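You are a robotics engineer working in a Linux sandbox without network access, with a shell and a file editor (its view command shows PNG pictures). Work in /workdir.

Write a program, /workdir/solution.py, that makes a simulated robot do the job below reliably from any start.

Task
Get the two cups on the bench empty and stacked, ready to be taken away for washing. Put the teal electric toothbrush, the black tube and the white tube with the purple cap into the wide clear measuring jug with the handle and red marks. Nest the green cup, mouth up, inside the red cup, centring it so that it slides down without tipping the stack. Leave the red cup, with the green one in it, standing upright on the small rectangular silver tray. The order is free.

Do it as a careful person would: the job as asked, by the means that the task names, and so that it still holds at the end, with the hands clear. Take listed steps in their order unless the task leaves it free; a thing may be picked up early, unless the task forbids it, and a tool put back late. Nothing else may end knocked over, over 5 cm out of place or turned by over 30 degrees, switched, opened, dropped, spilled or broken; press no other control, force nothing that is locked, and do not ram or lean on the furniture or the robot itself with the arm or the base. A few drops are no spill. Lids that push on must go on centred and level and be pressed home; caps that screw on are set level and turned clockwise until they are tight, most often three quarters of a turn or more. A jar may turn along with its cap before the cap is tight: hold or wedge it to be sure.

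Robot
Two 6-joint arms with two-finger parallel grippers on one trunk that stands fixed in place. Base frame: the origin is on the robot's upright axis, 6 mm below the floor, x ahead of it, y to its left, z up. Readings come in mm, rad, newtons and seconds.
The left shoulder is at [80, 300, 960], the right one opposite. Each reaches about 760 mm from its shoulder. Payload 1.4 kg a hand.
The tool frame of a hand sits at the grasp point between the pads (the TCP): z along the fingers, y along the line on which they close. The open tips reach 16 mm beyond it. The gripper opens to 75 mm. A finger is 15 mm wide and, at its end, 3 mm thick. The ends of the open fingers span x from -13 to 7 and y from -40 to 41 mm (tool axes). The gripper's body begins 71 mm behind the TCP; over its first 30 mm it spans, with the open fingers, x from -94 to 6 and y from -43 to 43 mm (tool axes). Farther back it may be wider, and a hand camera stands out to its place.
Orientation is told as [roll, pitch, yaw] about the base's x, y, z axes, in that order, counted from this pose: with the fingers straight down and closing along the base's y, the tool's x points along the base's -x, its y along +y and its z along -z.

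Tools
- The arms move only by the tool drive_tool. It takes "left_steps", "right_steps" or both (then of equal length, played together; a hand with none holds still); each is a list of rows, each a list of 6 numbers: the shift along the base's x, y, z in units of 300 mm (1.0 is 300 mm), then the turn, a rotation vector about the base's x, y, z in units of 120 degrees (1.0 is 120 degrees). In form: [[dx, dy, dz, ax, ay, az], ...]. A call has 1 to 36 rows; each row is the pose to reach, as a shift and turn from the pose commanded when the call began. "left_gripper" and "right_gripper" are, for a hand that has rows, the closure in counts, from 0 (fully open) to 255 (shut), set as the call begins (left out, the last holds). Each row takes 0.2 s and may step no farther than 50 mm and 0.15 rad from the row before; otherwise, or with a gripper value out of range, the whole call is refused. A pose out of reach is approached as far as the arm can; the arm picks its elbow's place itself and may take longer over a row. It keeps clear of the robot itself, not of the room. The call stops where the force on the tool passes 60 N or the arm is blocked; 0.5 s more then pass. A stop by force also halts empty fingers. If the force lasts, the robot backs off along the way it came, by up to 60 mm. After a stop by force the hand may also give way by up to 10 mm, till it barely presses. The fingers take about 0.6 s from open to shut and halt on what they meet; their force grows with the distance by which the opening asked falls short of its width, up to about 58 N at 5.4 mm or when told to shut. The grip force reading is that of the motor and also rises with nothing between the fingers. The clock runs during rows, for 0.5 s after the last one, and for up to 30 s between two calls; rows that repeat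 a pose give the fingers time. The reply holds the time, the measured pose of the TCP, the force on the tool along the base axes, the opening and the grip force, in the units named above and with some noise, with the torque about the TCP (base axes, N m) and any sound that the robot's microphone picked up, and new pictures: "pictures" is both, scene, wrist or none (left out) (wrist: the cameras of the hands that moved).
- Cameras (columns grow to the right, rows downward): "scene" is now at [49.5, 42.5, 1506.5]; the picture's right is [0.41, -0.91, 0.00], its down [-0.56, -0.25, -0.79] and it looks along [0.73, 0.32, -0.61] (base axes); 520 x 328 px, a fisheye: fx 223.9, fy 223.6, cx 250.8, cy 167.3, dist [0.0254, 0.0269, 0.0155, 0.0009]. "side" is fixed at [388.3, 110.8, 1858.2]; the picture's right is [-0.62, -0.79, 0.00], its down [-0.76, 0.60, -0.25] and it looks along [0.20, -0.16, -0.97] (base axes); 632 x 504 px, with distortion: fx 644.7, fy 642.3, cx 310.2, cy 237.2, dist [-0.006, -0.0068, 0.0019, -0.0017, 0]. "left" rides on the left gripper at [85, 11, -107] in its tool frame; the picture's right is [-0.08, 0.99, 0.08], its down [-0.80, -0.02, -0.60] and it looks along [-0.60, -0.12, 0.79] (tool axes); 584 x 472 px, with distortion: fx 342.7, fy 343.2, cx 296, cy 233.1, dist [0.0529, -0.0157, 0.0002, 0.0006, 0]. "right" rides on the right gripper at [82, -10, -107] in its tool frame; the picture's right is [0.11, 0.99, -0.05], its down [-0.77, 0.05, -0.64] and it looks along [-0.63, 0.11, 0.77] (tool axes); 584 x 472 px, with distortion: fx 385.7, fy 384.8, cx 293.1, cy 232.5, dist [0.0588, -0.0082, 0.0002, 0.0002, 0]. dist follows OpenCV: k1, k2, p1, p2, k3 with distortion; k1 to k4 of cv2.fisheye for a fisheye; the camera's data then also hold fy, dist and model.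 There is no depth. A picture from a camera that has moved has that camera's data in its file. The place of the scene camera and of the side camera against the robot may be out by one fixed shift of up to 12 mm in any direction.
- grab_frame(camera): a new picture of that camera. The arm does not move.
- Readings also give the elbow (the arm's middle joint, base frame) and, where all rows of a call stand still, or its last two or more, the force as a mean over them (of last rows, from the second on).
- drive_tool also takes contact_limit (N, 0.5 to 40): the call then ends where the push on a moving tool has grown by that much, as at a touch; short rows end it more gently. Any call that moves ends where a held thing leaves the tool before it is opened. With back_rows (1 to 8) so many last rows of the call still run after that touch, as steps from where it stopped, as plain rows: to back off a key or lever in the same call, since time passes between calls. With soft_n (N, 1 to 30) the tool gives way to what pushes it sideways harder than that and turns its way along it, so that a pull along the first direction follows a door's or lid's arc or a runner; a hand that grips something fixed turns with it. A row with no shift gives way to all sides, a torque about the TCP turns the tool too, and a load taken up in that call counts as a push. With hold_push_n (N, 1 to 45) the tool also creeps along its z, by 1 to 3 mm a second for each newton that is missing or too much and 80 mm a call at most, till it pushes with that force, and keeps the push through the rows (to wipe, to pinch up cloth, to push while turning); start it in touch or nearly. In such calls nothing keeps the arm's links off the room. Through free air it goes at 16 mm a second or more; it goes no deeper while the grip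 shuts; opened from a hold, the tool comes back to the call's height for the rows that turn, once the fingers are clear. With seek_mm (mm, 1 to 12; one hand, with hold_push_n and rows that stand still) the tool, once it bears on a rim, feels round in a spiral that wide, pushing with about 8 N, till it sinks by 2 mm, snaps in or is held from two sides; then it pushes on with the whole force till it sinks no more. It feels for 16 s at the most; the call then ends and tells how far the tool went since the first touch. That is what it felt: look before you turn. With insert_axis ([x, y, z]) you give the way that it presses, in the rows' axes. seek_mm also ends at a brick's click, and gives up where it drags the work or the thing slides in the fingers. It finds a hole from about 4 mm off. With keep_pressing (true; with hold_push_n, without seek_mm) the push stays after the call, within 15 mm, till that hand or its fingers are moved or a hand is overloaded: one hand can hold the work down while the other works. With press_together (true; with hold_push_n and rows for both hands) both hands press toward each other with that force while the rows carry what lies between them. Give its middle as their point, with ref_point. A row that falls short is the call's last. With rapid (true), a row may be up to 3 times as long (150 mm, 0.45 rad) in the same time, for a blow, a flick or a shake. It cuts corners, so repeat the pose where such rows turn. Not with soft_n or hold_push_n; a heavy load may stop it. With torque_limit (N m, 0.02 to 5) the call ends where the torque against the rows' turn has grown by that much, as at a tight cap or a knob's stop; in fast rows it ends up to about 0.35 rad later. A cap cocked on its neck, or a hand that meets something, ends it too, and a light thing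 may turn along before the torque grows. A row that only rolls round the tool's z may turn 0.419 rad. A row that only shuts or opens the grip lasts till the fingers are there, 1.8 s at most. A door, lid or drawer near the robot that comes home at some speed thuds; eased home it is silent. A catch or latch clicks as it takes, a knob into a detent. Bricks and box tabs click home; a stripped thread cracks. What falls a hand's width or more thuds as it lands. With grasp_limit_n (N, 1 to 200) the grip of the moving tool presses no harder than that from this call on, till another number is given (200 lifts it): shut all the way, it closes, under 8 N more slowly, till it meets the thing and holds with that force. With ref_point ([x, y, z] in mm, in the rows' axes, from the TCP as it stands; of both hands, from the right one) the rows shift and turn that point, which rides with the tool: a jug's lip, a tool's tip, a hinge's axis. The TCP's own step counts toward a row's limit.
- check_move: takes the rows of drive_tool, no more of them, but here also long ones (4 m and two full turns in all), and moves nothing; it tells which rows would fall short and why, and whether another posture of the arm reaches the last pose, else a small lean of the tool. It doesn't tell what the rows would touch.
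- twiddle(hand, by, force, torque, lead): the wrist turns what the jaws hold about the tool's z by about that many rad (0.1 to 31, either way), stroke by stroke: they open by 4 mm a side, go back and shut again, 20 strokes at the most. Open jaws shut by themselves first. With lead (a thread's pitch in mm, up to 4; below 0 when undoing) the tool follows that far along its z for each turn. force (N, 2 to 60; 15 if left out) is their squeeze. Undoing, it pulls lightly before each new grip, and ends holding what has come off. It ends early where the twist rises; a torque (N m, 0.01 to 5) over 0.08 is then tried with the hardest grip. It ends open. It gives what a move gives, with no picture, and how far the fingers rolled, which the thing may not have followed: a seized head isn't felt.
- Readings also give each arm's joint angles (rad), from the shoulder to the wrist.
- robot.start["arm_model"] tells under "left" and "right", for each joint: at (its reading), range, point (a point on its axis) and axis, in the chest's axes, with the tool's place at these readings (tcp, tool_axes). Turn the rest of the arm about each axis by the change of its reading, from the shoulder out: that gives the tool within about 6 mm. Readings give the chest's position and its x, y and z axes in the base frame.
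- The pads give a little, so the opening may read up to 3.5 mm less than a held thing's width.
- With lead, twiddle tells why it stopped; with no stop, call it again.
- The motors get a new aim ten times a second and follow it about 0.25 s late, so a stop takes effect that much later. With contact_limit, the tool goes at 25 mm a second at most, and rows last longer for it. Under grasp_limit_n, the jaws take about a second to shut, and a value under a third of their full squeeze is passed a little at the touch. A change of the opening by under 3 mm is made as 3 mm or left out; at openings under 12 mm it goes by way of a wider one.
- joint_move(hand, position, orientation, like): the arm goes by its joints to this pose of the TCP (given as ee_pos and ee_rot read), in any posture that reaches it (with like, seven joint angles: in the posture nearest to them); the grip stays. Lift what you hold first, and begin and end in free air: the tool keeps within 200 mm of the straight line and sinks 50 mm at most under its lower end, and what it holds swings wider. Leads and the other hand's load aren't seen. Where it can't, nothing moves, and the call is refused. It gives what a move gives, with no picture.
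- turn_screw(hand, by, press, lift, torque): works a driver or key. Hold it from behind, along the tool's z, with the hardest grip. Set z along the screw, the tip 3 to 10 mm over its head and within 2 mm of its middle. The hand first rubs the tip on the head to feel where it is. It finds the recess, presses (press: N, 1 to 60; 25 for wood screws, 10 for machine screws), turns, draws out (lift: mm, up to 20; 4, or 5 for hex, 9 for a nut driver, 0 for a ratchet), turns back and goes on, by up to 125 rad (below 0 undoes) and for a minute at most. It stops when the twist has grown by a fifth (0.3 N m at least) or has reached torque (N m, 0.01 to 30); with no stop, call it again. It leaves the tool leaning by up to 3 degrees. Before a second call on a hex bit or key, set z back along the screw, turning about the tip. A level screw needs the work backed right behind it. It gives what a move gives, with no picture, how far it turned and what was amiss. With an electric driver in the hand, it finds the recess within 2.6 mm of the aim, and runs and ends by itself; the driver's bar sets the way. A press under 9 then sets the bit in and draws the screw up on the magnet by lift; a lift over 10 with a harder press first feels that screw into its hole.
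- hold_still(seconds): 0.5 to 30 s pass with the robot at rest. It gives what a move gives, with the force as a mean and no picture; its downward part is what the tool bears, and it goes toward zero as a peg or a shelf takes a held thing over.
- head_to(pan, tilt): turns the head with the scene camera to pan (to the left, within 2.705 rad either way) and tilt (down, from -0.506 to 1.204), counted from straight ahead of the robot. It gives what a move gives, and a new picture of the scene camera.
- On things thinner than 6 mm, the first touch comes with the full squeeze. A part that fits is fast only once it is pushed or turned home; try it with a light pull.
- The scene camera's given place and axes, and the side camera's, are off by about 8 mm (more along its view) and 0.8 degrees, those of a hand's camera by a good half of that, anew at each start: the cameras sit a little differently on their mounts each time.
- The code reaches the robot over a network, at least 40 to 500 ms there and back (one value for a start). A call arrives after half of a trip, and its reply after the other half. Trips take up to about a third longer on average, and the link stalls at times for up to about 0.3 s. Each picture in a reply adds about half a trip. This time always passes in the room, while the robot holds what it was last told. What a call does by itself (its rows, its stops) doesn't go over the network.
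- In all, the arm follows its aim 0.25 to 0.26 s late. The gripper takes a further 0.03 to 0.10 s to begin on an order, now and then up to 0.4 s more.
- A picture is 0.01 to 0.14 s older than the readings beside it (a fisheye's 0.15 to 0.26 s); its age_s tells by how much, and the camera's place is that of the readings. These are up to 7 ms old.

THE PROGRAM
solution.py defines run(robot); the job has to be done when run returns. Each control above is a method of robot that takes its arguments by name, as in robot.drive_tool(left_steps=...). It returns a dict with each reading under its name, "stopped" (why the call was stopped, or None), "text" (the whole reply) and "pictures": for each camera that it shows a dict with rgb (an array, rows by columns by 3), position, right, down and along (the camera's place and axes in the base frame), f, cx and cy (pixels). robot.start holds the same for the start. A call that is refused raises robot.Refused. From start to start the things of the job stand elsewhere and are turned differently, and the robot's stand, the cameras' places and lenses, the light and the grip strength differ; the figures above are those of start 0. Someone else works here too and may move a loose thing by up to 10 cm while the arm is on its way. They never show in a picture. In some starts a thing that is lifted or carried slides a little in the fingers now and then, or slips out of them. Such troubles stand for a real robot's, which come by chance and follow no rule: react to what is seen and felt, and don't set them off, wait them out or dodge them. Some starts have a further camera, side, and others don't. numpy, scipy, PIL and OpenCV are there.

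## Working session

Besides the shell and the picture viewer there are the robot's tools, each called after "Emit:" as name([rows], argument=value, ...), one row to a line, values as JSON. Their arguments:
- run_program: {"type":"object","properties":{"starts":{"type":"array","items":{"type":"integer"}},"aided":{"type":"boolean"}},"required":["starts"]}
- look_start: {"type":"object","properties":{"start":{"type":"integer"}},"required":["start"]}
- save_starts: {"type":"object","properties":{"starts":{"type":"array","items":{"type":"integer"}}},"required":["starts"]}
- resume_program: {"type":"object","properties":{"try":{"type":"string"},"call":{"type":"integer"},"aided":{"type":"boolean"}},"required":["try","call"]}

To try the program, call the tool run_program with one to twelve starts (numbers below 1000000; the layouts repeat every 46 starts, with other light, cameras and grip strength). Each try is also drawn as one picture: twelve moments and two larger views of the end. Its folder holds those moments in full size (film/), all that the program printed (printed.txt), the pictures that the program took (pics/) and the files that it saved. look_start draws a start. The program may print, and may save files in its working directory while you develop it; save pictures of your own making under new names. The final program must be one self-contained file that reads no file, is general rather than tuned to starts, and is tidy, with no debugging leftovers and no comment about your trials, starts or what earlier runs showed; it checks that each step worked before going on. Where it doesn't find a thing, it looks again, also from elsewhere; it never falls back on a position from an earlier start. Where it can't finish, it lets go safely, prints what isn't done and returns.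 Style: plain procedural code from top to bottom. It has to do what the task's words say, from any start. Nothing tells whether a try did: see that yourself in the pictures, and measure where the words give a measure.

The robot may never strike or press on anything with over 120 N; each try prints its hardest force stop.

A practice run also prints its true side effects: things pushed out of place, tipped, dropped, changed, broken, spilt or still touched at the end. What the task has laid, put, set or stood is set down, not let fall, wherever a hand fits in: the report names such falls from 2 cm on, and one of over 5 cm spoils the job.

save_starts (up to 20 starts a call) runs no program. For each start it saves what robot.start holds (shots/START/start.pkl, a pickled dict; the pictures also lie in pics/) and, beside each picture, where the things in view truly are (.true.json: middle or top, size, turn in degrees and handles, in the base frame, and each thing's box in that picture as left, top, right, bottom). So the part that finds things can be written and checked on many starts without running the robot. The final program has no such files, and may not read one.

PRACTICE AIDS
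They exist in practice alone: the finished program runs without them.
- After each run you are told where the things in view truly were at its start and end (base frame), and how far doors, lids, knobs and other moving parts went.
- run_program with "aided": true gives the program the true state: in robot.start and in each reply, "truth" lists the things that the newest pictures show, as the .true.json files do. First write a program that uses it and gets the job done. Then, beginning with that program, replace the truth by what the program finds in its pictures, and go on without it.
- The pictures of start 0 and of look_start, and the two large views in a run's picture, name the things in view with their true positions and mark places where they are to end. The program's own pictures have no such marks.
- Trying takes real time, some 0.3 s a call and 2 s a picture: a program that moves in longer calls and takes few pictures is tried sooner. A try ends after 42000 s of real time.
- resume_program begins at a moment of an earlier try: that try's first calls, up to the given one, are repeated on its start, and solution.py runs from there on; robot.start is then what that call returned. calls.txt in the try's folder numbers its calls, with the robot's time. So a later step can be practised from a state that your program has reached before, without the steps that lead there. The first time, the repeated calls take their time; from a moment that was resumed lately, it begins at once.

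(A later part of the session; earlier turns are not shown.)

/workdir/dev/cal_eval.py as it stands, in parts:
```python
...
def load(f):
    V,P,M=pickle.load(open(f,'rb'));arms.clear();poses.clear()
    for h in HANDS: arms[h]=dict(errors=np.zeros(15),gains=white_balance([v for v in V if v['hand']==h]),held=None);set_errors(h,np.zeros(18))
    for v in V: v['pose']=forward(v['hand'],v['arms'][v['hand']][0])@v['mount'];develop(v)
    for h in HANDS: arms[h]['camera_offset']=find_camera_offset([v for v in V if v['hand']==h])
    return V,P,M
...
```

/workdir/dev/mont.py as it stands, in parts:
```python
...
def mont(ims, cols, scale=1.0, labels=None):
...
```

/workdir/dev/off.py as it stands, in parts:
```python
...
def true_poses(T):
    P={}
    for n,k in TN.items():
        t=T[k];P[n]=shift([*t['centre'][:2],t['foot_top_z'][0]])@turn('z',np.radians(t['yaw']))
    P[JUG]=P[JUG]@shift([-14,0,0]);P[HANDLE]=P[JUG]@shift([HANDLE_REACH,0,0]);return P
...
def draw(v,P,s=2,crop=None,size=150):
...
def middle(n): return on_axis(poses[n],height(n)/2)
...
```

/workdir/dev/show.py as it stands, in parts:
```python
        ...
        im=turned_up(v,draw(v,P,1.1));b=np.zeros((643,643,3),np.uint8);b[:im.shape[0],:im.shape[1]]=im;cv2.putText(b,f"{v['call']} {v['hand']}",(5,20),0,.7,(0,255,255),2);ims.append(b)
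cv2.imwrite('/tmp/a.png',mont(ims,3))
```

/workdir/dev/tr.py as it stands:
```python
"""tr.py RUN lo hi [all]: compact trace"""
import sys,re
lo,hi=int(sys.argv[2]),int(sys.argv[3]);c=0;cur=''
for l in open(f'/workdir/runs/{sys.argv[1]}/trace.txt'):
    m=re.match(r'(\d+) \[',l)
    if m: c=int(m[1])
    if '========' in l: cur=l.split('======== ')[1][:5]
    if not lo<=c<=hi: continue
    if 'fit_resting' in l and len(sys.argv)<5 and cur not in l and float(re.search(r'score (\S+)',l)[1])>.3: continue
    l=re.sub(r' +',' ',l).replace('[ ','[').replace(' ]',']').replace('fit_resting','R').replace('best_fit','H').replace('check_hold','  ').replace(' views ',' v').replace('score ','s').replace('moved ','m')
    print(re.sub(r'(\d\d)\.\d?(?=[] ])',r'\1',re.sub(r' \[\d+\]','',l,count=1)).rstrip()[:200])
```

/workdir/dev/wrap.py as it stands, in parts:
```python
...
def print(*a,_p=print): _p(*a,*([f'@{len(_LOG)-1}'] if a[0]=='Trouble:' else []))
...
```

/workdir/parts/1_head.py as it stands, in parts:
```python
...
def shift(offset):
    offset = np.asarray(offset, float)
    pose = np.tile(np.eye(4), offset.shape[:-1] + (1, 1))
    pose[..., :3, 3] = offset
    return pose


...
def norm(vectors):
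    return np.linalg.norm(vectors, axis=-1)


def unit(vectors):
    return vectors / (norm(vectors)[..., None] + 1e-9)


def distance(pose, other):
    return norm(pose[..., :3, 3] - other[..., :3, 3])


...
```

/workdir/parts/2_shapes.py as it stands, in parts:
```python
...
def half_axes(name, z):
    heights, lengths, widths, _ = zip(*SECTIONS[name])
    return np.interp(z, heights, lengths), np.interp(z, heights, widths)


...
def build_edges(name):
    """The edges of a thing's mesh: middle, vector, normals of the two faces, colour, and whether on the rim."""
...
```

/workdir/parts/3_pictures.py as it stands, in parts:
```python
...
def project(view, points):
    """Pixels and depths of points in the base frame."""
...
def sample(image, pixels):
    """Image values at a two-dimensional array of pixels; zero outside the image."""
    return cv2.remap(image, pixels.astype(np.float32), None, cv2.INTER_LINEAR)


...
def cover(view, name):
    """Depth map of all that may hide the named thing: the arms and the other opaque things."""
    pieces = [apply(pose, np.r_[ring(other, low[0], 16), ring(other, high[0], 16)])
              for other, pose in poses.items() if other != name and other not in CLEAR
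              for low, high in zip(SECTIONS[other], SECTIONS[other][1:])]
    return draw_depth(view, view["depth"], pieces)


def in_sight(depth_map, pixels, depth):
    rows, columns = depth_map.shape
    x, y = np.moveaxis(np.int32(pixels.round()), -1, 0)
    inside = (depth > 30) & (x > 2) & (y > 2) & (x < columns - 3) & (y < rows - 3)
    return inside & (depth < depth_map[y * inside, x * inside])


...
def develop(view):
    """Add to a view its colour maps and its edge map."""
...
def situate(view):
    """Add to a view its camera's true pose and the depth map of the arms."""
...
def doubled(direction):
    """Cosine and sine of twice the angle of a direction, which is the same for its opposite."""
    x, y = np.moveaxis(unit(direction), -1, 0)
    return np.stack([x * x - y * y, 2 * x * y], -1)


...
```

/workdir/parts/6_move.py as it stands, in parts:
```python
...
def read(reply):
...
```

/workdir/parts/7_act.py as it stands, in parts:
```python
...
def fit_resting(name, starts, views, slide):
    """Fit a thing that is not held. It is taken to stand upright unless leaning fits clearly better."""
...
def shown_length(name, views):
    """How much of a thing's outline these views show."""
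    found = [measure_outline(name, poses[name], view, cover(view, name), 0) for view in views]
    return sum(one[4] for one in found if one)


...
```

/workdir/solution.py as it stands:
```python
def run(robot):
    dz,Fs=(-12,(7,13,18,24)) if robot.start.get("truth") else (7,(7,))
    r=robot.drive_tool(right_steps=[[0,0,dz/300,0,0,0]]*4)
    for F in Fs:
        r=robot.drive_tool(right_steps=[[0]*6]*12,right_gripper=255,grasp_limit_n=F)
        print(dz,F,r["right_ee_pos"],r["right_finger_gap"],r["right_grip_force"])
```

```bash
cd /workdir && cat dev/replay.py dev/surveys.py dev/mont.py dev/tab.py dev/moves.py; du -sh runs cache; df -h /workdir | tail -1; ls runs/020_start10
```

```text
"""replay.py RUN [lo hi]: replays the run's own solution.py on its log; stores every fit in RUN/fits.pkl and draws those at calls lo..hi"""
import sys,pickle,os,glob
sys.path.insert(0,'/workdir/dev')
from mont import mont
path=glob.glob(f'/workdir/runs/{sys.argv[1]}')[0];_REPLAY=1
exec(compile(open(path+'/solution.py').read(),'solution.py','exec'))
LOG=pickle.load(open(path+'/log.pkl','rb'))
def _dec(r): return {**r,'pictures':{c:{**p,'rgb':cv2.imdecode(p['rgb'],-1)} for c,p in r['pictures'].items()}}
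class Fake:
    Refused=KeyError
    def __init__(s): s.i=0;s.start=_dec(LOG[0][2])
    def __getattr__(s,n):
        def call(**kw):
            s.i+=1;assert LOG[s.i][0]==n,(s.i,n);return _dec(LOG[s.i][2])
        return call
FITS=[];_mv=make_view
def make_view(h,p): v=_mv(h,p);v['call']=len(_LOG)-1;return v
def _rec(r,n,s,v,*a):
    if not _depth[0] and r[0] is not None: FITS.append(dict(call=len(_LOG)-1,name=n,start=s if np.ndim(s)==2 else s[0],views=[{k:x for k,x in w.items() if k not in('rgb','colours','edges','depth')} for w in v],pose=r[0],score=r[1],poses={k:p.copy() for k,p in poses.items()},truth=dict(_T),g=room.get('_g'),room=dict(room),arms={h:dict(a) for h,a in arms.items()}))
_trace('fit_resting',_rec);_trace('best_fit',_rec)
import io,contextlib
with contextlib.redirect_stdout(io.StringIO()) as out: run(Fake())
pickle.dump(FITS,open(path+'/fits.pkl','wb'));print(path,len(_LOG),len(LOG),len(FITS))
"""collects the survey views (with features and matches) of all runs into /workdir/cache"""
exec(open('/workdir/dev/off.py').read())
os.makedirs('/workdir/cache',exist_ok=True)
def from_new(path):
    L=pickle.load(open(path+'/log.pkl','rb'));arms.clear();V=[];T={}
    for n,kw,r in L:
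        if 'left_ee_pos' in r: rd(r)
        for t in r.get('truth') or []: T[t['name']]=t
        if n=='grab_frame':
            h=kw['camera'];p=r['pictures'][h];V.append(make_view(h,{**p,'rgb':cv2.imdecode(p['rgb'],-1)}));V[-1]['truth']=r.get('truth')
            if len(V)==18: break
    return V,true_poses(T)
for path in sys.argv[1:]:
    out='/workdir/cache/'+os.path.basename(path)+'.pkl'
    if os.path.exists(out): continue
    try: V,P=survey_views(path,False) if '005_' in path or '006_' in path else from_new(path)
    except Exception as e: print(path,repr(e));continue
    for v in V: add_features(v)
    M=match_features(V,itertools.combinations(range(len(V)),2))
    for v in V: v.pop('looks',0)
    pickle.dump((V,P,M),open(out,'wb'));print(path,len(V),len(M[0]),((M[0]<9)&(M[1]>=9)).sum())
import cv2, sys, numpy as np
def mont(ims, cols, scale=1.0, labels=None):
    ims=[cv2.resize(i,None,fx=scale,fy=scale,interpolation=cv2.INTER_CUBIC if scale>1 else cv2.INTER_AREA) for i in ims]
    h=max(i.shape[0] for i in ims); w=max(i.shape[1] for i in ims)
    rows=(len(ims)+cols-1)//cols
    M=np.zeros((rows*h,cols*w,3),np.uint8)
    for k,i in enumerate(ims):
        if i.ndim==2: i=cv2.cvtColor(i,cv2.COLOR_GRAY2BGR)
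        i=i.copy()
        if labels: cv2.putText(i,str(labels[k]),(3,14),0,0.5,(0,255,255),1)
        M[k//cols*h:k//cols*h+i.shape[0],k%cols*w:k%cols*w+i.shape[1]]=i
    return M
if __name__=='__main__':
    out=sys.argv[1]; cols=int(sys.argv[2]); sc=float(sys.argv[3]); fs=sys.argv[4:]
    cv2.imwrite(out,mont([cv2.imread(f) for f in fs],cols,sc,[f[-28:] for f in fs]))
import pickle, json, glob, numpy as np
names=['electric toothbrush','face wash tube','hair gel tube','rinse mug','red cup','measuring jug','jewellery tray','water beaker']
def truth(s):
    T={}
    for f in glob.glob(f'shots/{s}/pics/*.true.json'):
        for t in json.load(open(f))['things']: T[t['name']]=t
    return T
if __name__=='__main__':
  for s in range(36):
    T=truth(s); d=pickle.load(open(f'shots/{s}/start.pkl','rb'))
    print(s, 'side' in d['pictures'], ' '.join(f"{n.split()[0][:4]}({T[n]['centre'][0]:.0f},{T[n]['centre'][1]:.0f},{T[n]['yaw']:.0f})" if n in T else n+' none' for n in names[2:]), T['red cup']['foot_top_z'][0])
  for n in names:
    A=np.array([truth(s)[n]['size'] for s in range(36) if n in truth(s)]); print(n,A.min(0),A.max(0), max(truth(s)[n]['tilt'] for s in range(36) if n in truth(s)))
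"""moves.py RUN [name]: when things moved while not held"""
import pickle,sys,numpy as np
L=pickle.load(open(f'/workdir/runs/{sys.argv[1]}/log.pkl','rb'));last={}
for i,(m,kw,r) in enumerate(L):
    for q in r.get('truth') or []:
        if 'yaw' in q and any(k in q['name'] for k in sys.argv[2:]):
            v=np.r_[q['centre'],q['yaw'],q['tilt']]
            if abs(v-last.get(q['name'],0)).max()>3: print(i,q['name'],v.astype(int).tolist(),[k for k in kw if 'steps' in k or 'gripper' in k]);last[q['name']]=v
    for l in r['text'].split('\n'):
        if 'heard' in l: print(i,l)
4.6G	runs
242M	cache
/dev/vda        252G  6.4G   75G   8% /
calls.txt
film
film.png
log.pkl
pics
printed.txt
solution.py
trace.txt
```

```bash
cd /workdir && python3 dev/tr.py 020_start10 0 60 all; echo; python3 dev/tr.py 020_start21 0 60 all; grep -h "fit_resting jug" runs/0{15,16,20}_*/trace.txt | grep "views 18" | cut -c1-200
```

```text
50 calibrate 2023
50 H red c [672 -42 874] tilt 0.0 err [-1.2 -1.4 -1.9] ttilt 0 s0.43 m46 v18
50 R red c [673 -42 873] tilt 0.0 err [-0.9 -1.5 -2.7] ttilt 0 s0.43 m2.1 v18
50 R green [538 -21 868] tilt 0.0 err [0.6 -0.5 -2.1] ttilt 0 s0.37 m1.5 v18
50 R black [672 -41 926] tilt 0.0 err [-1.1 -0.7 -1.6] ttilt 0 dyaw -0 s0.63 m8.5 v18
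50 R tooth [537 -21 934] tilt 0.0 err [-0.1 -0.2 -2.3] ttilt 0 s0.69 m1.4 v18
50 R white [498 -185 890] tilt 0.0 err [-0.6 0.1 -0.9] ttilt 0 dyaw -1 s0.69 m1.4 v18
50 R jug [809 296 896] tilt 0.0 err [165 595 -5.] ttilt 0 s0.27 m118 v18
50 R tray [637 151 833] tilt 0.0 err [1. -2.8 -2.9] ttilt 0 s0.61 m1.4 v18
50 survey bench 826 gauge [-0.2 -1. -2.4]

50 calibrate 2433
50 H red c [639 -10 862] tilt 0.0 err [0.2 -0.9 -4.4] ttilt 0 s0.47 m35 v18
50 R red c [638 -10 865] tilt 0.0 err [-0.3 -0.8 -1.8] ttilt 0 s0.47 m4.7 v18
50 R green [529 -32 860] tilt 0.0 err [0.5 -0.7 -1.8] ttilt 0 s0.37 m4.6 v18
50 R black [638 -10 917] tilt 0.0 err [-0.2 -0.9 -1.5] ttilt 0 dyaw -0 s0.70 m10 v18
50 R tooth [529 -32 925] tilt 0.0 err [0. -0.4 -2.3] ttilt 0 s0.62 m2.4 v18
50 R white [604 -127 880] tilt 0.0 err [0.3 -1. -1.6] ttilt 0 dyaw 0 s0.59 m6.1 v18
50 R jug [777 -237 888] tilt 0.0 err [98 64 -3.5] ttilt 0 s0.27 m334 v18
50 R tray [621 148 824] tilt 0.0 err [-1.6 -3.7 -2.1] ttilt 0 s0.57 m13 v18
50 survey bench 815 gauge [0.1 -0.7 -1.8]
50 [30] fit_resting jug [ 551.2 -173.5  884.1] tilt 0.0 err [0.3 4.1 0.1] ttilt 0 score 0.47 moved 7.4 views 18
50 [30] fit_resting jug [ 610.6 -287.3  892.4] tilt 0.0 err [-2.6  3.7  1.4] ttilt 0 score 0.46 moved 5.8 views 18
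50 [26] fit_resting jug [ 662.2 -220.1  891.9] tilt 0.0 err [-2.3  1.9 -0.1] ttilt 0 score 0.45 moved 5.8 views 18
50 [25] fit_resting jug [ 592.9 -276.   897.3] tilt 0.0 err [-1.4  2.5  0.3] ttilt 0 score 0.42 moved 3.0 views 18
50 [24] fit_resting jug [ 641.7 -257.8  890.5] tilt 0.0 err [-2.   1.6 -1.5] ttilt 0 score 0.45 moved 2.9 views 18
50 [24] fit_resting jug [617.2 -62.  891.4] tilt 0.0 err [-3.5  1.  -0.6] ttilt 0 score 0.45 moved 8.1 views 18
50 [28] fit_resting jug [ 664.8 -127.5  889.5] tilt 0.0 err [ 0.8  1.5 -0.5] ttilt 0 score 0.44 moved 5.5 views 18
50 [25] fit_resting jug [ 595.6 -194.6  902.2] tilt 0.0 err [-3.4  0.1  0.2] ttilt 0 score 0.47 moved 8.4 views 18
50 [27] fit_resting jug [ 545.1 -248.1  894.9] tilt 0.0 err [-2.6  0.6 -0.1] ttilt 0 score 0.46 moved 8.5 views 18
50 [26] fit_resting jug [ 594.2 -234.8  899.4] tilt 0.0 err [-0.6  3.   1.4] ttilt 0 score 0.46 moved 8.4 views 18
50 [28] fit_resting jug [809.9 296.2 896. ] tilt 0.0 err [165.7 595.6  -5. ] ttilt 0 score 0.27 moved 118.5 views 18
50 [30] fit_resting jug [ 669.3 -176.3  887. ] tilt 0.0 err [-2.  -1.3 -3. ] ttilt 0 score 0.49 moved 11.2 views 18
50 [30] fit_resting jug [ 581.4 -244.5  903. ] tilt 0.0 err [1.5 2.8 1. ] ttilt 0 score 0.46 moved 4.9 views 18
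50 [28] fit_resting jug [ 585.1 -311.6  899.2] tilt 0.0 err [-0.2  0.4 -0.8] ttilt 0 score 0.43 moved 8.5 views 18
50 [28] fit_resting jug [ 616.5 -167.   883. ] tilt 0.0 err [-3.8  2.  -1. ] ttilt 0 score 0.44 moved 2.9 views 18
50 [28] fit_resting jug [ 660.6 -248.6  897.4] tilt 0.0 err [-2.5  4.5 -2.6] ttilt 0 score 0.43 moved 8.6 views 18
50 [28] fit_resting jug [ 650.4 -119.4  899.8] tilt 0.0 err [-4.3  0.6 -1.2] ttilt 0 score 0.45 moved 3.5 views 18
50 [26] fit_resting jug [ 599.3 -162.8  895. ] tilt 0.0 err [-2.  2. -1.] ttilt 0 score 0.47 moved 3.0 views 18
50 [29] fit_resting jug [ 613.2 -264.7  890.1] tilt 0.0 err [ 0.4  0.6 -1.9] ttilt 0 score 0.41 moved 6.1 views 18
50 [28] fit_resting jug [ 777.3 -237.9  888.5] tilt 0.0 err [98.4 64.6 -3.5] ttilt 0 score 0.27 moved 334.5 views 18
50 [29] fit_resting jug [ 667.3 -256.4  897.1] tilt 0.0 err [-2.9  1.6 -0.9] ttilt 0 score 0.41 moved 240.6 views 18
50 [27] fit_resting jug [ 642.4 -127.4  890.3] tilt 0.0 err [-1.4  1.6 -1.7] ttilt 0 score 0.46 moved 14.9 views 18
```

```bash
cd /workdir && rm -f cache/*.pkl && cat > dev/mkcache.py <<'E'
"""mkcache.py RUN...: survey state of a run into cache/RUN.pkl"""
import sys,pickle,os,glob,io,contextlib
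path=f'/workdir/runs/{sys.argv[1]}';_REPLAY=1
exec(compile(open(path+'/solution.py').read(),'solution.py','exec'))
LOG=pickle.load(open(path+'/log.pkl','rb'))
def _dec(r): return {**r,'pictures':{c:{**p,'rgb':cv2.imdecode(p['rgb'],-1)} for c,p in r['pictures'].items()}}
class Fake:
    Refused=KeyError
    def __init__(s): s.i=0;s.start=_dec(LOG[0][2])
    def __getattr__(s,n):
        def call(**kw):
            s.i+=1;assert LOG[s.i][0]==n,(s.i,n);return _dec(LOG[s.i][2])
        return call
_loc=locate
def locate(name,views,area):
    _loc(name,views,area)
    if name==TRAY:
        pickle.dump(dict(views=[{k:x for k,x in w.items() if k not in('colours','edges','depth')} for w in views],arms=arms,poses=poses,room=room,truth=_T),open(f'/workdir/cache/{sys.argv[1]}.pkl','wb'));os._exit(0)
run(Fake())
E
cat >> dev/off.py <<'E'
def cached(run):
    f=pickle.load(open(f'/workdir/cache/{run}.pkl','rb'));arms.update(f['arms']);poses.clear();poses.update(f['poses']);room.update(f['room'])
    return [situate(develop(v)) for v in f['views']],true_poses({t['name']:t for t in f['truth'].values()})
CACHED=sorted(os.path.basename(p)[:-4] for p in glob.glob('/workdir/cache/0*.pkl'))
E
ls runs | grep -E "^0(15|16|20)_|014_start0" | xargs -P2 -n1 python3 dev/mkcache.py; ls cache
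```

```text
014_start0.pkl
015_start1.pkl
015_start6.pkl
016_start17.pkl
016_start2.pkl
016_start20.pkl
016_start3.pkl
016_start4.pkl
016_start5.pkl
016_start7.pkl
016_start8.pkl
020_start10.pkl
020_start11.pkl
020_start12.pkl
020_start13.pkl
020_start14.pkl
020_start15.pkl
020_start16.pkl
020_start18.pkl
020_start19.pkl
020_start21.pkl
020_start22.pkl
020_start9.pkl
```

```bash
cd /workdir && cat > /tmp/j.py <<'E'
exec(open('/workdir/dev/off.py').read())
ims=[]
for run in ('020_start10','020_start21'):
    V,P=cached(run);poses.update({k:P[k] for k in(JUG,HANDLE)})
    pose,s=fit_resting(JUG,[P[JUG]],V,6);print(run,P[JUG][:3,3],pose[:3,3],s)
    poses[JUG]=pose
    W=[(i,v) for i,v in enumerate(V) if shown_length(JUG,[v])>300]
    print([(i,round(shown_length(JUG,[v]))) for i,v in enumerate(V)])
    for i,v in W[:8]:
        im=draw(v,{},2,middle(JUG),230);cv2.putText(im,f"{run[4:]} {i}",(5,20),0,.6,(0,255,255),2);ims.append(cv2.resize(im,(380,380),interpolation=cv2.INTER_AREA))
cv2.imwrite('/tmp/a.png',mont(ims,4))
E
python3 /tmp/j.py
```

```text
020_start10 [ 644.1 -299.4  828. ] [ 640.2 -297.7  829.6] 0.4604114082033659
[(0, 0), (1, 0), (2, 489), (3, 282), (4, 617), (5, 0), (6, 0), (7, 178), (8, 289), (9, 600), (10, 586), (11, 332), (12, 519), (13, 0), (14, 265), (15, 460), (16, 529), (17, 0)]
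020_start21 [ 678.9 -302.5  819. ] [ 678.7 -301.6  819.8] 0.44026059856743777
[(0, 0), (1, 219), (2, 424), (3, 328), (4, 579), (5, 233), (6, 0), (7, 372), (8, 350), (9, 597), (10, 597), (11, 32), (12, 503), (13, 0), (14, 503), (15, 592), (16, 256), (17, 0)]
```

View /tmp/a.png

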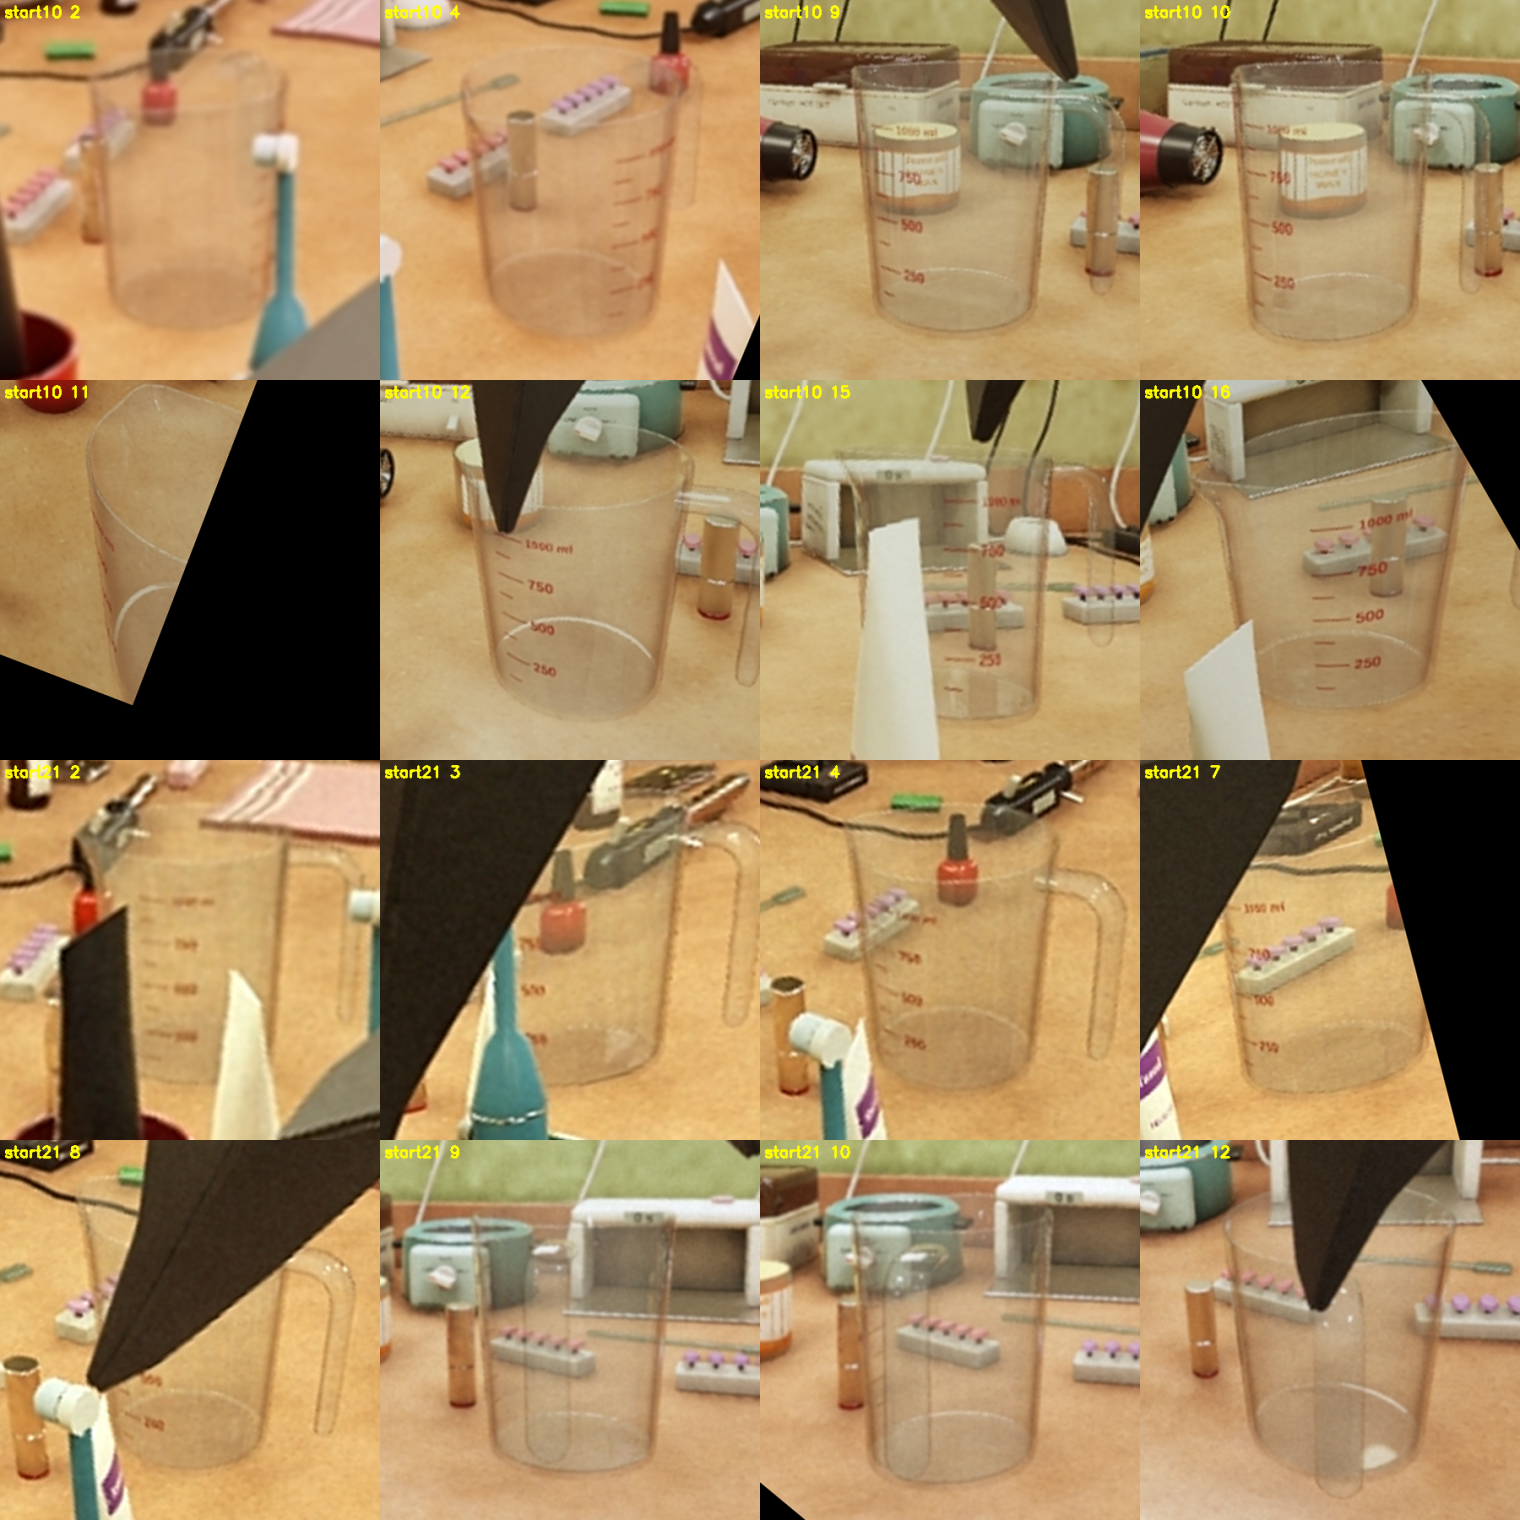

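```bash
cd /workdir && cat > /tmp/j.py <<'E'
exec(open('/workdir/dev/off.py').read())
def wall_scores(views, feet):
    total, count = 0, 24
    levels = np.linspace(8, 135, 8)[:, None, None, None]
    for view, side in itertools.product(views, (1, -1)):
        across = side * unit(np.cross(feet - view["pose"][:3, 3], UP))
        pixels, depth = project(view, feet + levels * UP + half_axes(JUG, levels)[0] * across)
        seen = in_sight(cover(view, JUG), pixels, depth)
        edges = np.array([sample(view["edges"], level) for level in pixels])
        total = total + (seen * np.maximum(-(edges * doubled(pixels[-1] - pixels[0])).sum(-1), 0)).sum(0)
        count = count + seen.sum(0)
    return total / count
for run in CACHED[int(sys.argv[1])::2]:
    V,P=cached(run);poses.update({k:P[k] for k in(JUG,HANDLE)})
    t=time.time();xs,ys=np.arange(*SEARCH_AREA[:2],3.),np.arange(*SEARCH_AREA[2:],3.)
    feet=np.stack(np.meshgrid(xs,ys,[room['bench']],indexing='ij'),-1)[:,:,0]
    S=wall_scores(V,feet);t=time.time()-t;out=[]
    for _ in range(4):
        i,j=np.unravel_index(S.argmax(),S.shape);p,s=fit_resting(JUG,[shift(feet[i,j])],V,6)
        out.append(f"{S[i,j]:.2f}/{s:.2f} d{norm(feet[i,j]-P[JUG][:3,3]):.0f}/{distance(p,P[JUG]):.0f}");S[max(i-8,0):i+9,max(j-8,0):j+9]=-1
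    print(run,f'{t:.1f}s',out)
E
python3 /tmp/j.py 0 > /tmp/0.txt & python3 /tmp/j.py 1 >/tmp/1.txt; wait; cat /tmp/0.txt /tmp/1.txt
```

```text
015_start1 0.9s ['0.38/0.46 d7/4', '0.21/0.35 d620/626', '0.17/0.28 d221/218', '0.15/0.32 d600/609']
016_start17 1.0s ['0.37/0.45 d5/4', '0.20/0.31 d609/611', '0.14/0.23 d175/177', '0.14/0.28 d37/38']
016_start20 0.9s ['0.35/0.45 d4/3', '0.15/0.25 d550/551', '0.14/0.26 d157/157', '0.14/0.28 d528/531']
016_start4 0.9s ['0.33/0.44 d4/2', '0.14/0.28 d138/139', '0.14/0.29 d111/110', '0.14/0.26 d48/47']
016_start7 0.9s ['0.36/0.47 d5/3', '0.18/0.32 d29/21', '0.17/0.32 d553/556', '0.16/0.29 d583/587']
020_start10 0.9s ['0.35/0.46 d6/4', '0.22/0.31 d618/621', '0.15/0.24 d790/787', '0.15/0.22 d100/100']
020_start12 0.9s ['0.32/0.46 d4/2', '0.17/0.30 d579/581', '0.17/0.30 d604/607', '0.15/0.26 d107/107']
020_start14 0.9s ['0.35/0.44 d6/5', '0.17/0.29 d513/518', '0.17/0.30 d488/491', '0.15/0.23 d98/101']
020_start16 0.9s ['0.35/0.45 d7/5', '0.20/0.31 d561/564', '0.18/0.30 d537/541', '0.15/0.30 d137/137']
020_start19 0.9s ['0.31/0.41 d3/2', '0.21/0.34 d559/562', '0.16/0.29 d585/589', '0.15/0.34 d584/585']
020_start22 0.9s ['0.31/0.41 d6/4', '0.20/0.28 d600/600', '0.18/0.24 d347/346', '0.16/0.27 d624/627']Traceback (most recent call last):
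  File "/tmp/j.py", line 14, in <module>
    V,P=cached(run);poses.update({k:P[k] for k in(JUG,HANDLE)})
        ~~~~~~^^^^^
  File "<string>", line 65, in cached
  File "sol", line 458, in situate
  File "sol", line 376, in camera_pose
  File "sol", line 231, in tool_at
KeyError: 'base'
```

```bash
cd /workdir && rm cache/014*; cat > /tmp/j2.py <<'E'
exec(open('/workdir/dev/off.py').read())
# mean evidence in the jug's (r,z) plane: rings (near/far), and sides
rs=np.arange(35,65,.5);zs=np.arange(-8,156,.5);acc=np.zeros((3,2,len(zs),len(rs)))
for run in CACHED:
    V,P=cached(run);poses.update({k:P[k] for k in(JUG,HANDLE)});p,s=fit_resting(JUG,[P[JUG]],V,6);c=p[:3,3].copy();c[2]=room['bench']
    print(run,np.linalg.inv(P[JUG])[:3,:3]@(p[:3,3]-P[JUG][:3,3]),p[2,3]-room['bench'])
    for v in V:
        e=v['pose'][:3,3]
        if norm(e-c)>520: continue
        a0=np.arctan2(*(e-c)[1::-1]);D=cover(v,JUG)
        for k,angs in enumerate((np.radians(range(-50,51,20)),np.radians(range(130,231,20)),np.array([1,-1])*np.arccos(51/norm((e-c)[:2])))):
            for a in a0+angs:
                o=np.array([np.cos(a),np.sin(a),0]);pts=c+rs[:,None]*o+zs[:,None,None]*UP;t=np.cross(o,UP) if k<2 else UP+.05*o
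                px,d=project(v,pts);al=project(v,pts+t)[0]-px;seen=in_sight(D,px,d)
                acc[k,0]+=seen*np.maximum(-(sample(v['edges'],px)*doubled(al)).sum(-1),0);acc[k,1]+=seen
M=acc[:,0]/(acc[:,1]+1)
ims=[cv2.applyColorMap(np.uint8(np.clip(m[::-1]/.7,0,1)*255),cv2.COLORMAP_TURBO) for m in M]
cv2.imwrite('/tmp/a.png',mont(ims,3,3))
for z in range(0,150,10):
    i=np.searchsorted(zs,z);print(z,rs[M[2,i].argmax()],M[2,i].max().round(2))
for k in (0,1):
  for lo,hi in((-8,3),(3,15),(135,155)):
    m=M[k]*((zs>=lo)&(zs<hi))[:,None];i,j=np.unravel_index(m.argmax(),m.shape);print(k,zs[i],rs[j],m.max().round(2))
E
python3 /tmp/j2.py
```

```text
015_start1 [-0.7 -4.1 -0.1] 0.14906202300630866
015_start6 [-1.9 -4.   2.1] 3.1727609132990438
016_start17 [2.7 2.3 0.7] 1.5709133240084157
016_start2 [ 0.9 -2.8  2.3] 4.059195776760134
016_start20 [ 0.5  2.9 -0.1] 1.4171476353559456
016_start3 [-1.5 -3.2  0.1] 2.9760521743074833
016_start4 [ 0.4  2.  -0.1] 2.043414105772854
016_start5 [-3.  -1.  -0.1] 0.983313945835107
016_start7 [-0.8 -2.7  0.2] 0.8024777863975032
016_start8 [-0.2 -3.8  2. ] 3.292622143340509
020_start10 [-0.7 -4.2  1.6] 3.012505245352145
020_start11 [-1.   3.5 -1.2] 4.259496128538103
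020_start12 [ 0.5 -2.4  0.6] 1.2315211368526207
020_start13 [-0.7 -1.7  0.9] 3.3912192359324536
020_start14 [-2.4 -4.8 -0.3] 3.8203802570291145
020_start15 [-3.5 -2.6 -2.2] 1.249526450183339
020_start16 [-1.5  4.4 -0.3] 0.9289922706858533
020_start18 [ 2.5 -0.8 -1.4] 1.2128635915275936
020_start19 [-0.4 -1.  -0.9] 0.6220993998656468
020_start21 [ 0.1 -0.9  0.8] 4.6923230563605784
020_start22 [ 3.7  0.6 -0.7] 3.289141362510918
020_start9 [-1.2 -2.8  0.2] 3.7656715010981543
0 49.0 0.4
10 50.0 0.49
20 50.5 0.57
30 51.0 0.54
40 52.0 0.52
50 52.0 0.5
60 53.0 0.43
70 53.5 0.39
80 54.0 0.38
90 54.5 0.38
100 54.5 0.36
110 55.0 0.36
120 55.5 0.32
130 55.5 0.26
140 60.5 0.18
0 2.5 49.5 0.35
0 3.5 50.5 0.35
0 145.5 57.0 0.29
1 2.5 48.5 0.38
1 3.0 48.0 0.38
1 146.5 60.5 0.3
```

View /tmp/a.png

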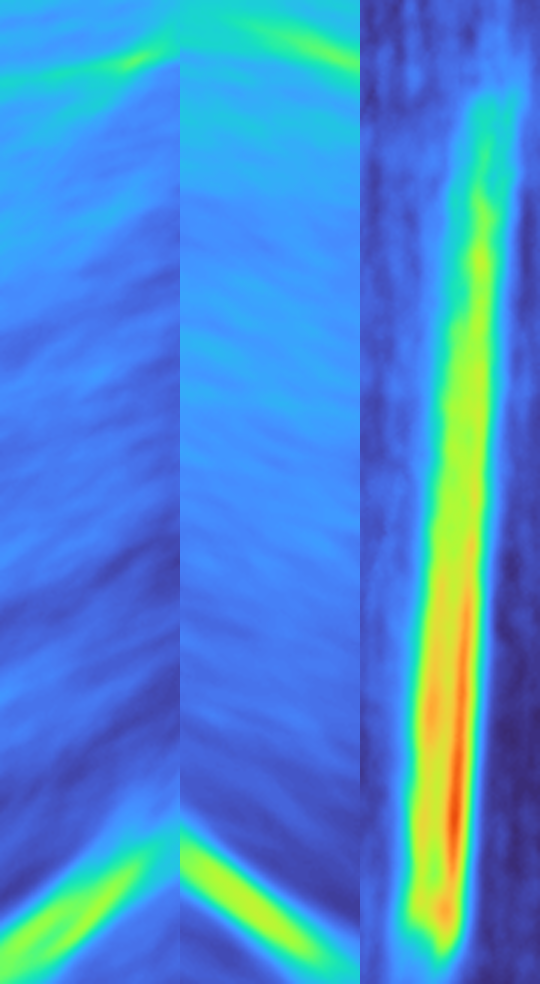

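```bash
cd /workdir && python3 dev/tab.py | tail -8; cat > /tmp/j3.py <<'E'
exec(open('/tmp/j.py').read().split('for run in')[0])
def model(k):
    SECTIONS[JUG]=[(0,47.5,47.5,None),(145,55,55,None)] if k==0 else [(0,49.3,49.3,None),(145,57,57,None)] if k<4 else [(0,47,47,None),(3,49.6,49.6,None),(145,57,57,None)]
    E=EDGES[JUG]=build_edges(JUG)
    if k in(2,4): E['rim']=E['rim']|(E['middle'][:,2]==(0 if k==2 else 3))
    if k==3: E['rim']=E['middle'][:,2]==0
rng=np.random.default_rng(0);R={}
for run in CACHED[int(sys.argv[1])::2]:
    V,P=cached(run);g=np.mean([poses[n][:3,3]-P[n][:3,3] for n in (RED,GREEN,WHITE)],0);poses.update({k:P[k] for k in(JUG,HANDLE)})
    xs,ys=np.arange(*SEARCH_AREA[:2],3.),np.arange(*SEARCH_AREA[2:],3.)
    feet=np.stack(np.meshgrid(xs,ys,[room['bench']],indexing='ij'),-1)[:,:,0]
    W=[v for v in V if shown_length(JUG,[v])>300]
    subs=[(rng.choice(len(W),2,replace=False),rng.normal(0,2.5,3)*[1,1,0]) for _ in range(8)]
    for k in range(5):
        model(k);S=wall_scores(V,feet);out=[]
        for _ in range(3):
            i,j=np.unravel_index(S.argmax(),S.shape);p,s=fit_resting(JUG,[shift(feet[i,j])],V,6);out.append((S[i,j],s,p));S[max(i-8,0):i+9,max(j-8,0):j+9]=-1
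        p=out[0][2];few=[fit_resting(JUG,[shift(d)@p],[W[i] for i in ii],2.5) for ii,d in subs]
        wrong=[fit_resting(JUG,[shift(45*unit(d))@p],[W[i] for i in ii],2.5)[1] for ii,d in subs]
        R[run,k]=dict(w=out[0][0],wf=out[1][0],s=out[0][1],sf=max(o[1] for o in out[1:]),e=P[JUG][:3,:3].T@(p[:3,3]-P[JUG][:3,3]-g),eb=p[:3,3]-P[JUG][:3,3]-g,few=[distance(q,p) for q,_ in few],fs=[s for _,s in few],wrong=wrong)
pickle.dump(R,open(f'/tmp/r{sys.argv[1]}.pkl','wb'))
E
python3 /tmp/j3.py 0 & python3 /tmp/j3.py 1; wait; cat > /tmp/j4.py <<'E'
import pickle,numpy as np
np.set_printoptions(precision=2,suppress=True,linewidth=200)
R={**pickle.load(open('/tmp/r0.pkl','rb')),**pickle.load(open('/tmp/r1.pkl','rb'))}
for k in sorted({k for _,k in R}):
    A=lambda f:np.array([v[f] for (r,j),v in R.items() if j==k])
    print(k,'wall',A('w').min().round(2),A('wf').max().round(2),'fit',A('s').min().round(2),A('s').mean().round(2),A('sf').max().round(2),'e',A('e').mean(0),A('e').std(0),'eb',A('eb').mean(0),A('eb').std(0),'\n   few',np.percentile(A('few'),[50,90,100]),'fs',np.percentile(A('fs'),[0,5,50]),'wrong',np.percentile(A('wrong'),[50,95,100]))
E
python3 /tmp/j4.py
```

```text
electric toothbrush [ 30.  30. 207.] [ 30.  30. 207.] 0
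face wash tube [ 58.  41. 190.] [ 58.  41. 190.] 0
hair gel tube [ 49.  35. 125.] [ 49.  35. 125.] 0
rinse mug [72. 68. 85.] [72. 68. 85.] 0
red cup [80. 76. 95.] [80. 76. 95.] 0
measuring jug [173. 120. 145.] [173. 120. 145.] 0
jewellery tray [150.  90.  16.] [150.  90.  16.] 0
water beaker [ 80.  76. 130.] [ 80.  76. 130.] 0
0 wall 0.3 0.23 fit 0.41 0.45 0.35 e [-0.53 -1.14  1.4 ] [1.48 2.05 0.84] eb [-1.59  1.6   1.4 ] [1.37 1.01 0.84] 
   few [2.4  4.71 7.62] fs [0.3  0.37 0.43] wrong [0.21 0.34 0.53]
1 wall 0.32 0.23 fit 0.44 0.48 0.37 e [-0.51 -0.47  1.81] [0.94 1.43 0.77] eb [-0.94  0.92  1.81] [1.13 0.62 0.77] 
   few [1.83 3.69 6.48] fs [0.37 0.4  0.46] wrong [0.21 0.33 0.49]
2 wall 0.32 0.23 fit 0.42 0.47 0.39 e [-0.44 -0.54  1.69] [0.94 1.41 0.64] eb [-0.99  0.94  1.69] [1.06 0.62 0.64] 
   few [1.74 3.46 5.55] fs [0.34 0.39 0.45] wrong [0.2  0.3  0.46]
3 wall 0.32 0.23 fit 0.45 0.49 0.39 e [-0.42 -0.56  2.07] [1.11 1.45 0.52] eb [-1.11  1.04  2.07] [1.03 0.66 0.52] 
   few [1.89 3.58 5.42] fs [0.36 0.4  0.47] wrong [0.2  0.3  0.39]
4 wall 0.32 0.23 fit 0.43 0.47 0.33 e [-0.28 -0.69  1.03] [1.21 1.88 0.74] eb [-1.68  1.05  1.03] [1.12 0.61 0.74] 
   few [1.91 3.55 6.06] fs [0.37 0.39 0.46] wrong [0.19 0.29 0.45]
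```

```bash
cd /workdir && (for s in 12 22 11 13 9 14 15 16 18 19; do [ -f runs/020_start$s/fits.pkl ] || echo 020_start$s; done | xargs -P2 -n1 python3 dev/replay.py > /tmp/replay.txt 2>&1 &) ; grep -n "========" runs/020_start12/trace.txt | cut -c1-170; python3 dev/tr.py 020_start12 310 400; python3 dev/moves.py 020_start12 mug "red cup" | tail -22
```

```text
12:50 [58] plan_move ======== white tube right cost 8.8 width 47 [544.1 -87.7 945.9] h3 p45 stop None
45:100 [66] plan_move ======== toothbrush right cost 2.6 width 8 [537.7  31.7 996.8] h32 p85 stop None
79:145 [73] plan_move ======== black tube left cost 11.4 width 55 [ 649.8   15.  1008.9] h-17 p80 stop [570. -45.]
111:189 [77] plan_move ======== black tube right cost 3.5 width 55 [ 568.7  -44.2 1004.6] h0 p85 stop None
144:244 [84] plan_move ======== red cup left cost 5.0 width 6 [617.6  -3.3 919.7] h-55 p50 stop None
181:291 [90] plan_move ======== green cup left cost 18.7 width 4 [510.9  14.7 916.2] h-44 p45 stop None
199:313 [93] plan_move ======== green cup left cost 18.7 width 4 [510.   14.  916.7] h-44 p45 stop None
271:408 [100] plan_move ======== green cup left cost inf width 4 [553.7 397.7 833.6] h-108 p79 stop None
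288:446 [106] plan_move ======== red cup left cost 3.2 width 4 [580.2 183.9 935.2] h6 p35 stop None
313 R green [538 30 871] tilt 0.0 err [0.4 -0.7 0.2] ttilt 0 s0.56 m0.8 v6
313 plan_move ======== green cup left cost 18 width 4 [510 14 916] h-44 p45 stop None
314 set_fingers left 26 -> 26 F 0.0
317 R green [536 30 872] tilt 0.0 err [-1.2 -0.6 0.8] ttilt 0 s0.44 m1.2 v1
322 R green [537 30 872] tilt 0.0 err [-0.9 -0.6 0.5] ttilt 0 s0.48 m0.7 v3
322 R tooth [571 -215 936] tilt 0.0 err [-0.6 -1.2 -0.1] ttilt 0 s0.23 m0.3 v3
325 R green [537 30 871] tilt 0.0 err [-0.8 -1.3 0.1] ttilt 0 s0.42 m0.8 v2
325 R tooth [570 -215 936] tilt 0.0 err [-1.2 -1.2 0.2] ttilt 0 s0.23 m0.5 v2
328 set_fingers left 0 -> 5.7 F 33.0
329 glide left miss [-2.3 0.5 -6.1] [0.5 0.9 0.4] lead [0. -0.5 -0.3 -1.1 0. 0.] F [0.5, 0.4, -5.0]
330 settle left miss [0.5 -0.1 2.2] [-0.3 0.1 0.3] lead [0.1 -0.6 -0.5 -1.2 0.2 0.2] F [5.3, -1.4, -2.2]
332 H green [538 30 905] tilt 1.8 err [1.3 -2.2 1.2] ttilt 2 s0.45 m2.4 v2
332    False gap 5.7 hold [-28 -15 85] h-44 p45
335 travel left miss [-3. 1.5 -5.1] [0.2 1. -0.2] lead [0.1 -0.6 -0.5 -1.2 0.2 0.2] F [3.3, -1.2, -1.2]
340 H green [586 158 985] tilt 1.1 err [1.7 -1.6 -0.1] ttilt 1 s0.52 m3.8 v3
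340    True gap 5.7 hold [-28 -17 86] h-49 p44
350 H green [589 151 981] tilt 1.3 err [3.7 -1. -1.1] ttilt 1 s0.46 m2.8 v2
350    False gap 5.7 hold [-28 -17 86] h-49 p44
351 glide left miss [1.3 -1.6 13] [-0.6 -1.6 -0.2] lead [0.1 -0.6 -0.3 -1.4 -0.1 0.2] F [5.7, -1.4, 2.3]
357 settle left miss [4. -1.8 11] [-0.8 -2.1 -0.1] lead [0.1 -0.6 -0.3 -1.4 -0.1 0.2] F [0.1, -0.2, 8.1]
359 H green [595 148 963] tilt 2.6 err [2.3 -1. -2.3] ttilt 2 s0.47 m2.0 v2
359    False gap 5.7 hold [-28 -17 86] h-49 p44
Trouble: the green cup doesn't go in @360
368 H green [584 151 989] tilt 1.4 err [0.8 -1.2 0.7] ttilt 1 s0.52 m2.3 v3
368    True gap 5.7 hold [-27 -18 85] h-47 p44
374 H green [589 151 981] tilt 2.0 err [2.9 -0.9 -0.2] ttilt 0 s0.48 m4.0 v2
374    False gap 5.7 hold [-27 -18 85] h-47 p44
380 H green [590 150 951] tilt 1.4 err [2.1 -1.4 -0.8] ttilt 0 s0.42 m2.9 v2
380    False gap 5.7 hold [-27 -18 85] h-47 p44
387 settle left miss [2.8 -0.1 3.1] [-0.4 -0.9 -0.1] lead [0. -0.1 -0.1 -0.9 -0.2 0.1] F [4.2, -1.6, 3.7]
389 H green [592 150 902] tilt 2.7 err [1. -0.1 -0.2] ttilt 1 s0.39 m1.8 v2
389    False gap 5.7 hold [-27 -18 85] h-47 p44
390 glide left miss [4.4 -1.1 9.1] [-0.6 -1.5 -0.] lead [0. -0.1 -0.1 -0.9 -0.2 0.1] F [1.1, 0.2, 3.3]
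391 set_fingers left 15 -> 14 F 0.1
395 R red c [588 151 882] tilt 0.0 err [-2.6 0. 1.3] ttilt 0 s0.22 m2.2 v2
395 R green [593 148 881] tilt 1.6 err [1.4 -1.5 -17] ttilt 2 s0.00 m0.0 v2
465 rinse mug [583, 151, 912, 109, 3] ['left_steps']
465 red cup [582, 151, 894, 91, 1] ['left_steps']
467 rinse mug [582, 150, 908, 109, 3] ['left_steps']
467 red cup [581, 151, 890, 91, 1] ['left_steps']
468 rinse mug [586, 149, 913, 109, 4] ['left_steps']
468 red cup [585, 150, 895, 91, 1] ['left_steps']
473 rinse mug [591, 156, 915, 108, 3] ['left_steps']
473 red cup [591, 157, 897, 90, 1] ['left_steps']
479 rinse mug [598, 156, 924, 108, 2] ['left_steps']
479 red cup [597, 158, 906, 89, 1] ['left_steps']
480 rinse mug [597, 156, 916, 108, 2] ['left_steps']
480 red cup [597, 158, 898, 89, 1] ['left_steps']
481 rinse mug [597, 157, 911, 108, 2] ['left_steps']
481 red cup [597, 158, 893, 89, 1] ['left_steps']
483 rinse mug [598, 156, 916, 107, 2] ['left_steps']
483 red cup [597, 157, 898, 89, 1] ['left_steps']
486 rinse mug [598, 155, 912, 107, 2] ['left_steps']
486 red cup [597, 157, 894, 89, 1] ['left_steps']
489 rinse mug [597, 156, 901, 107, 2] ['left_steps']
489 red cup [597, 157, 883, 89, 1] ['left_steps']
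492 rinse mug [602, 154, 900, 107, 3] ['left_steps']
492 red cup [602, 156, 882, 89, 2] ['left_steps']
```

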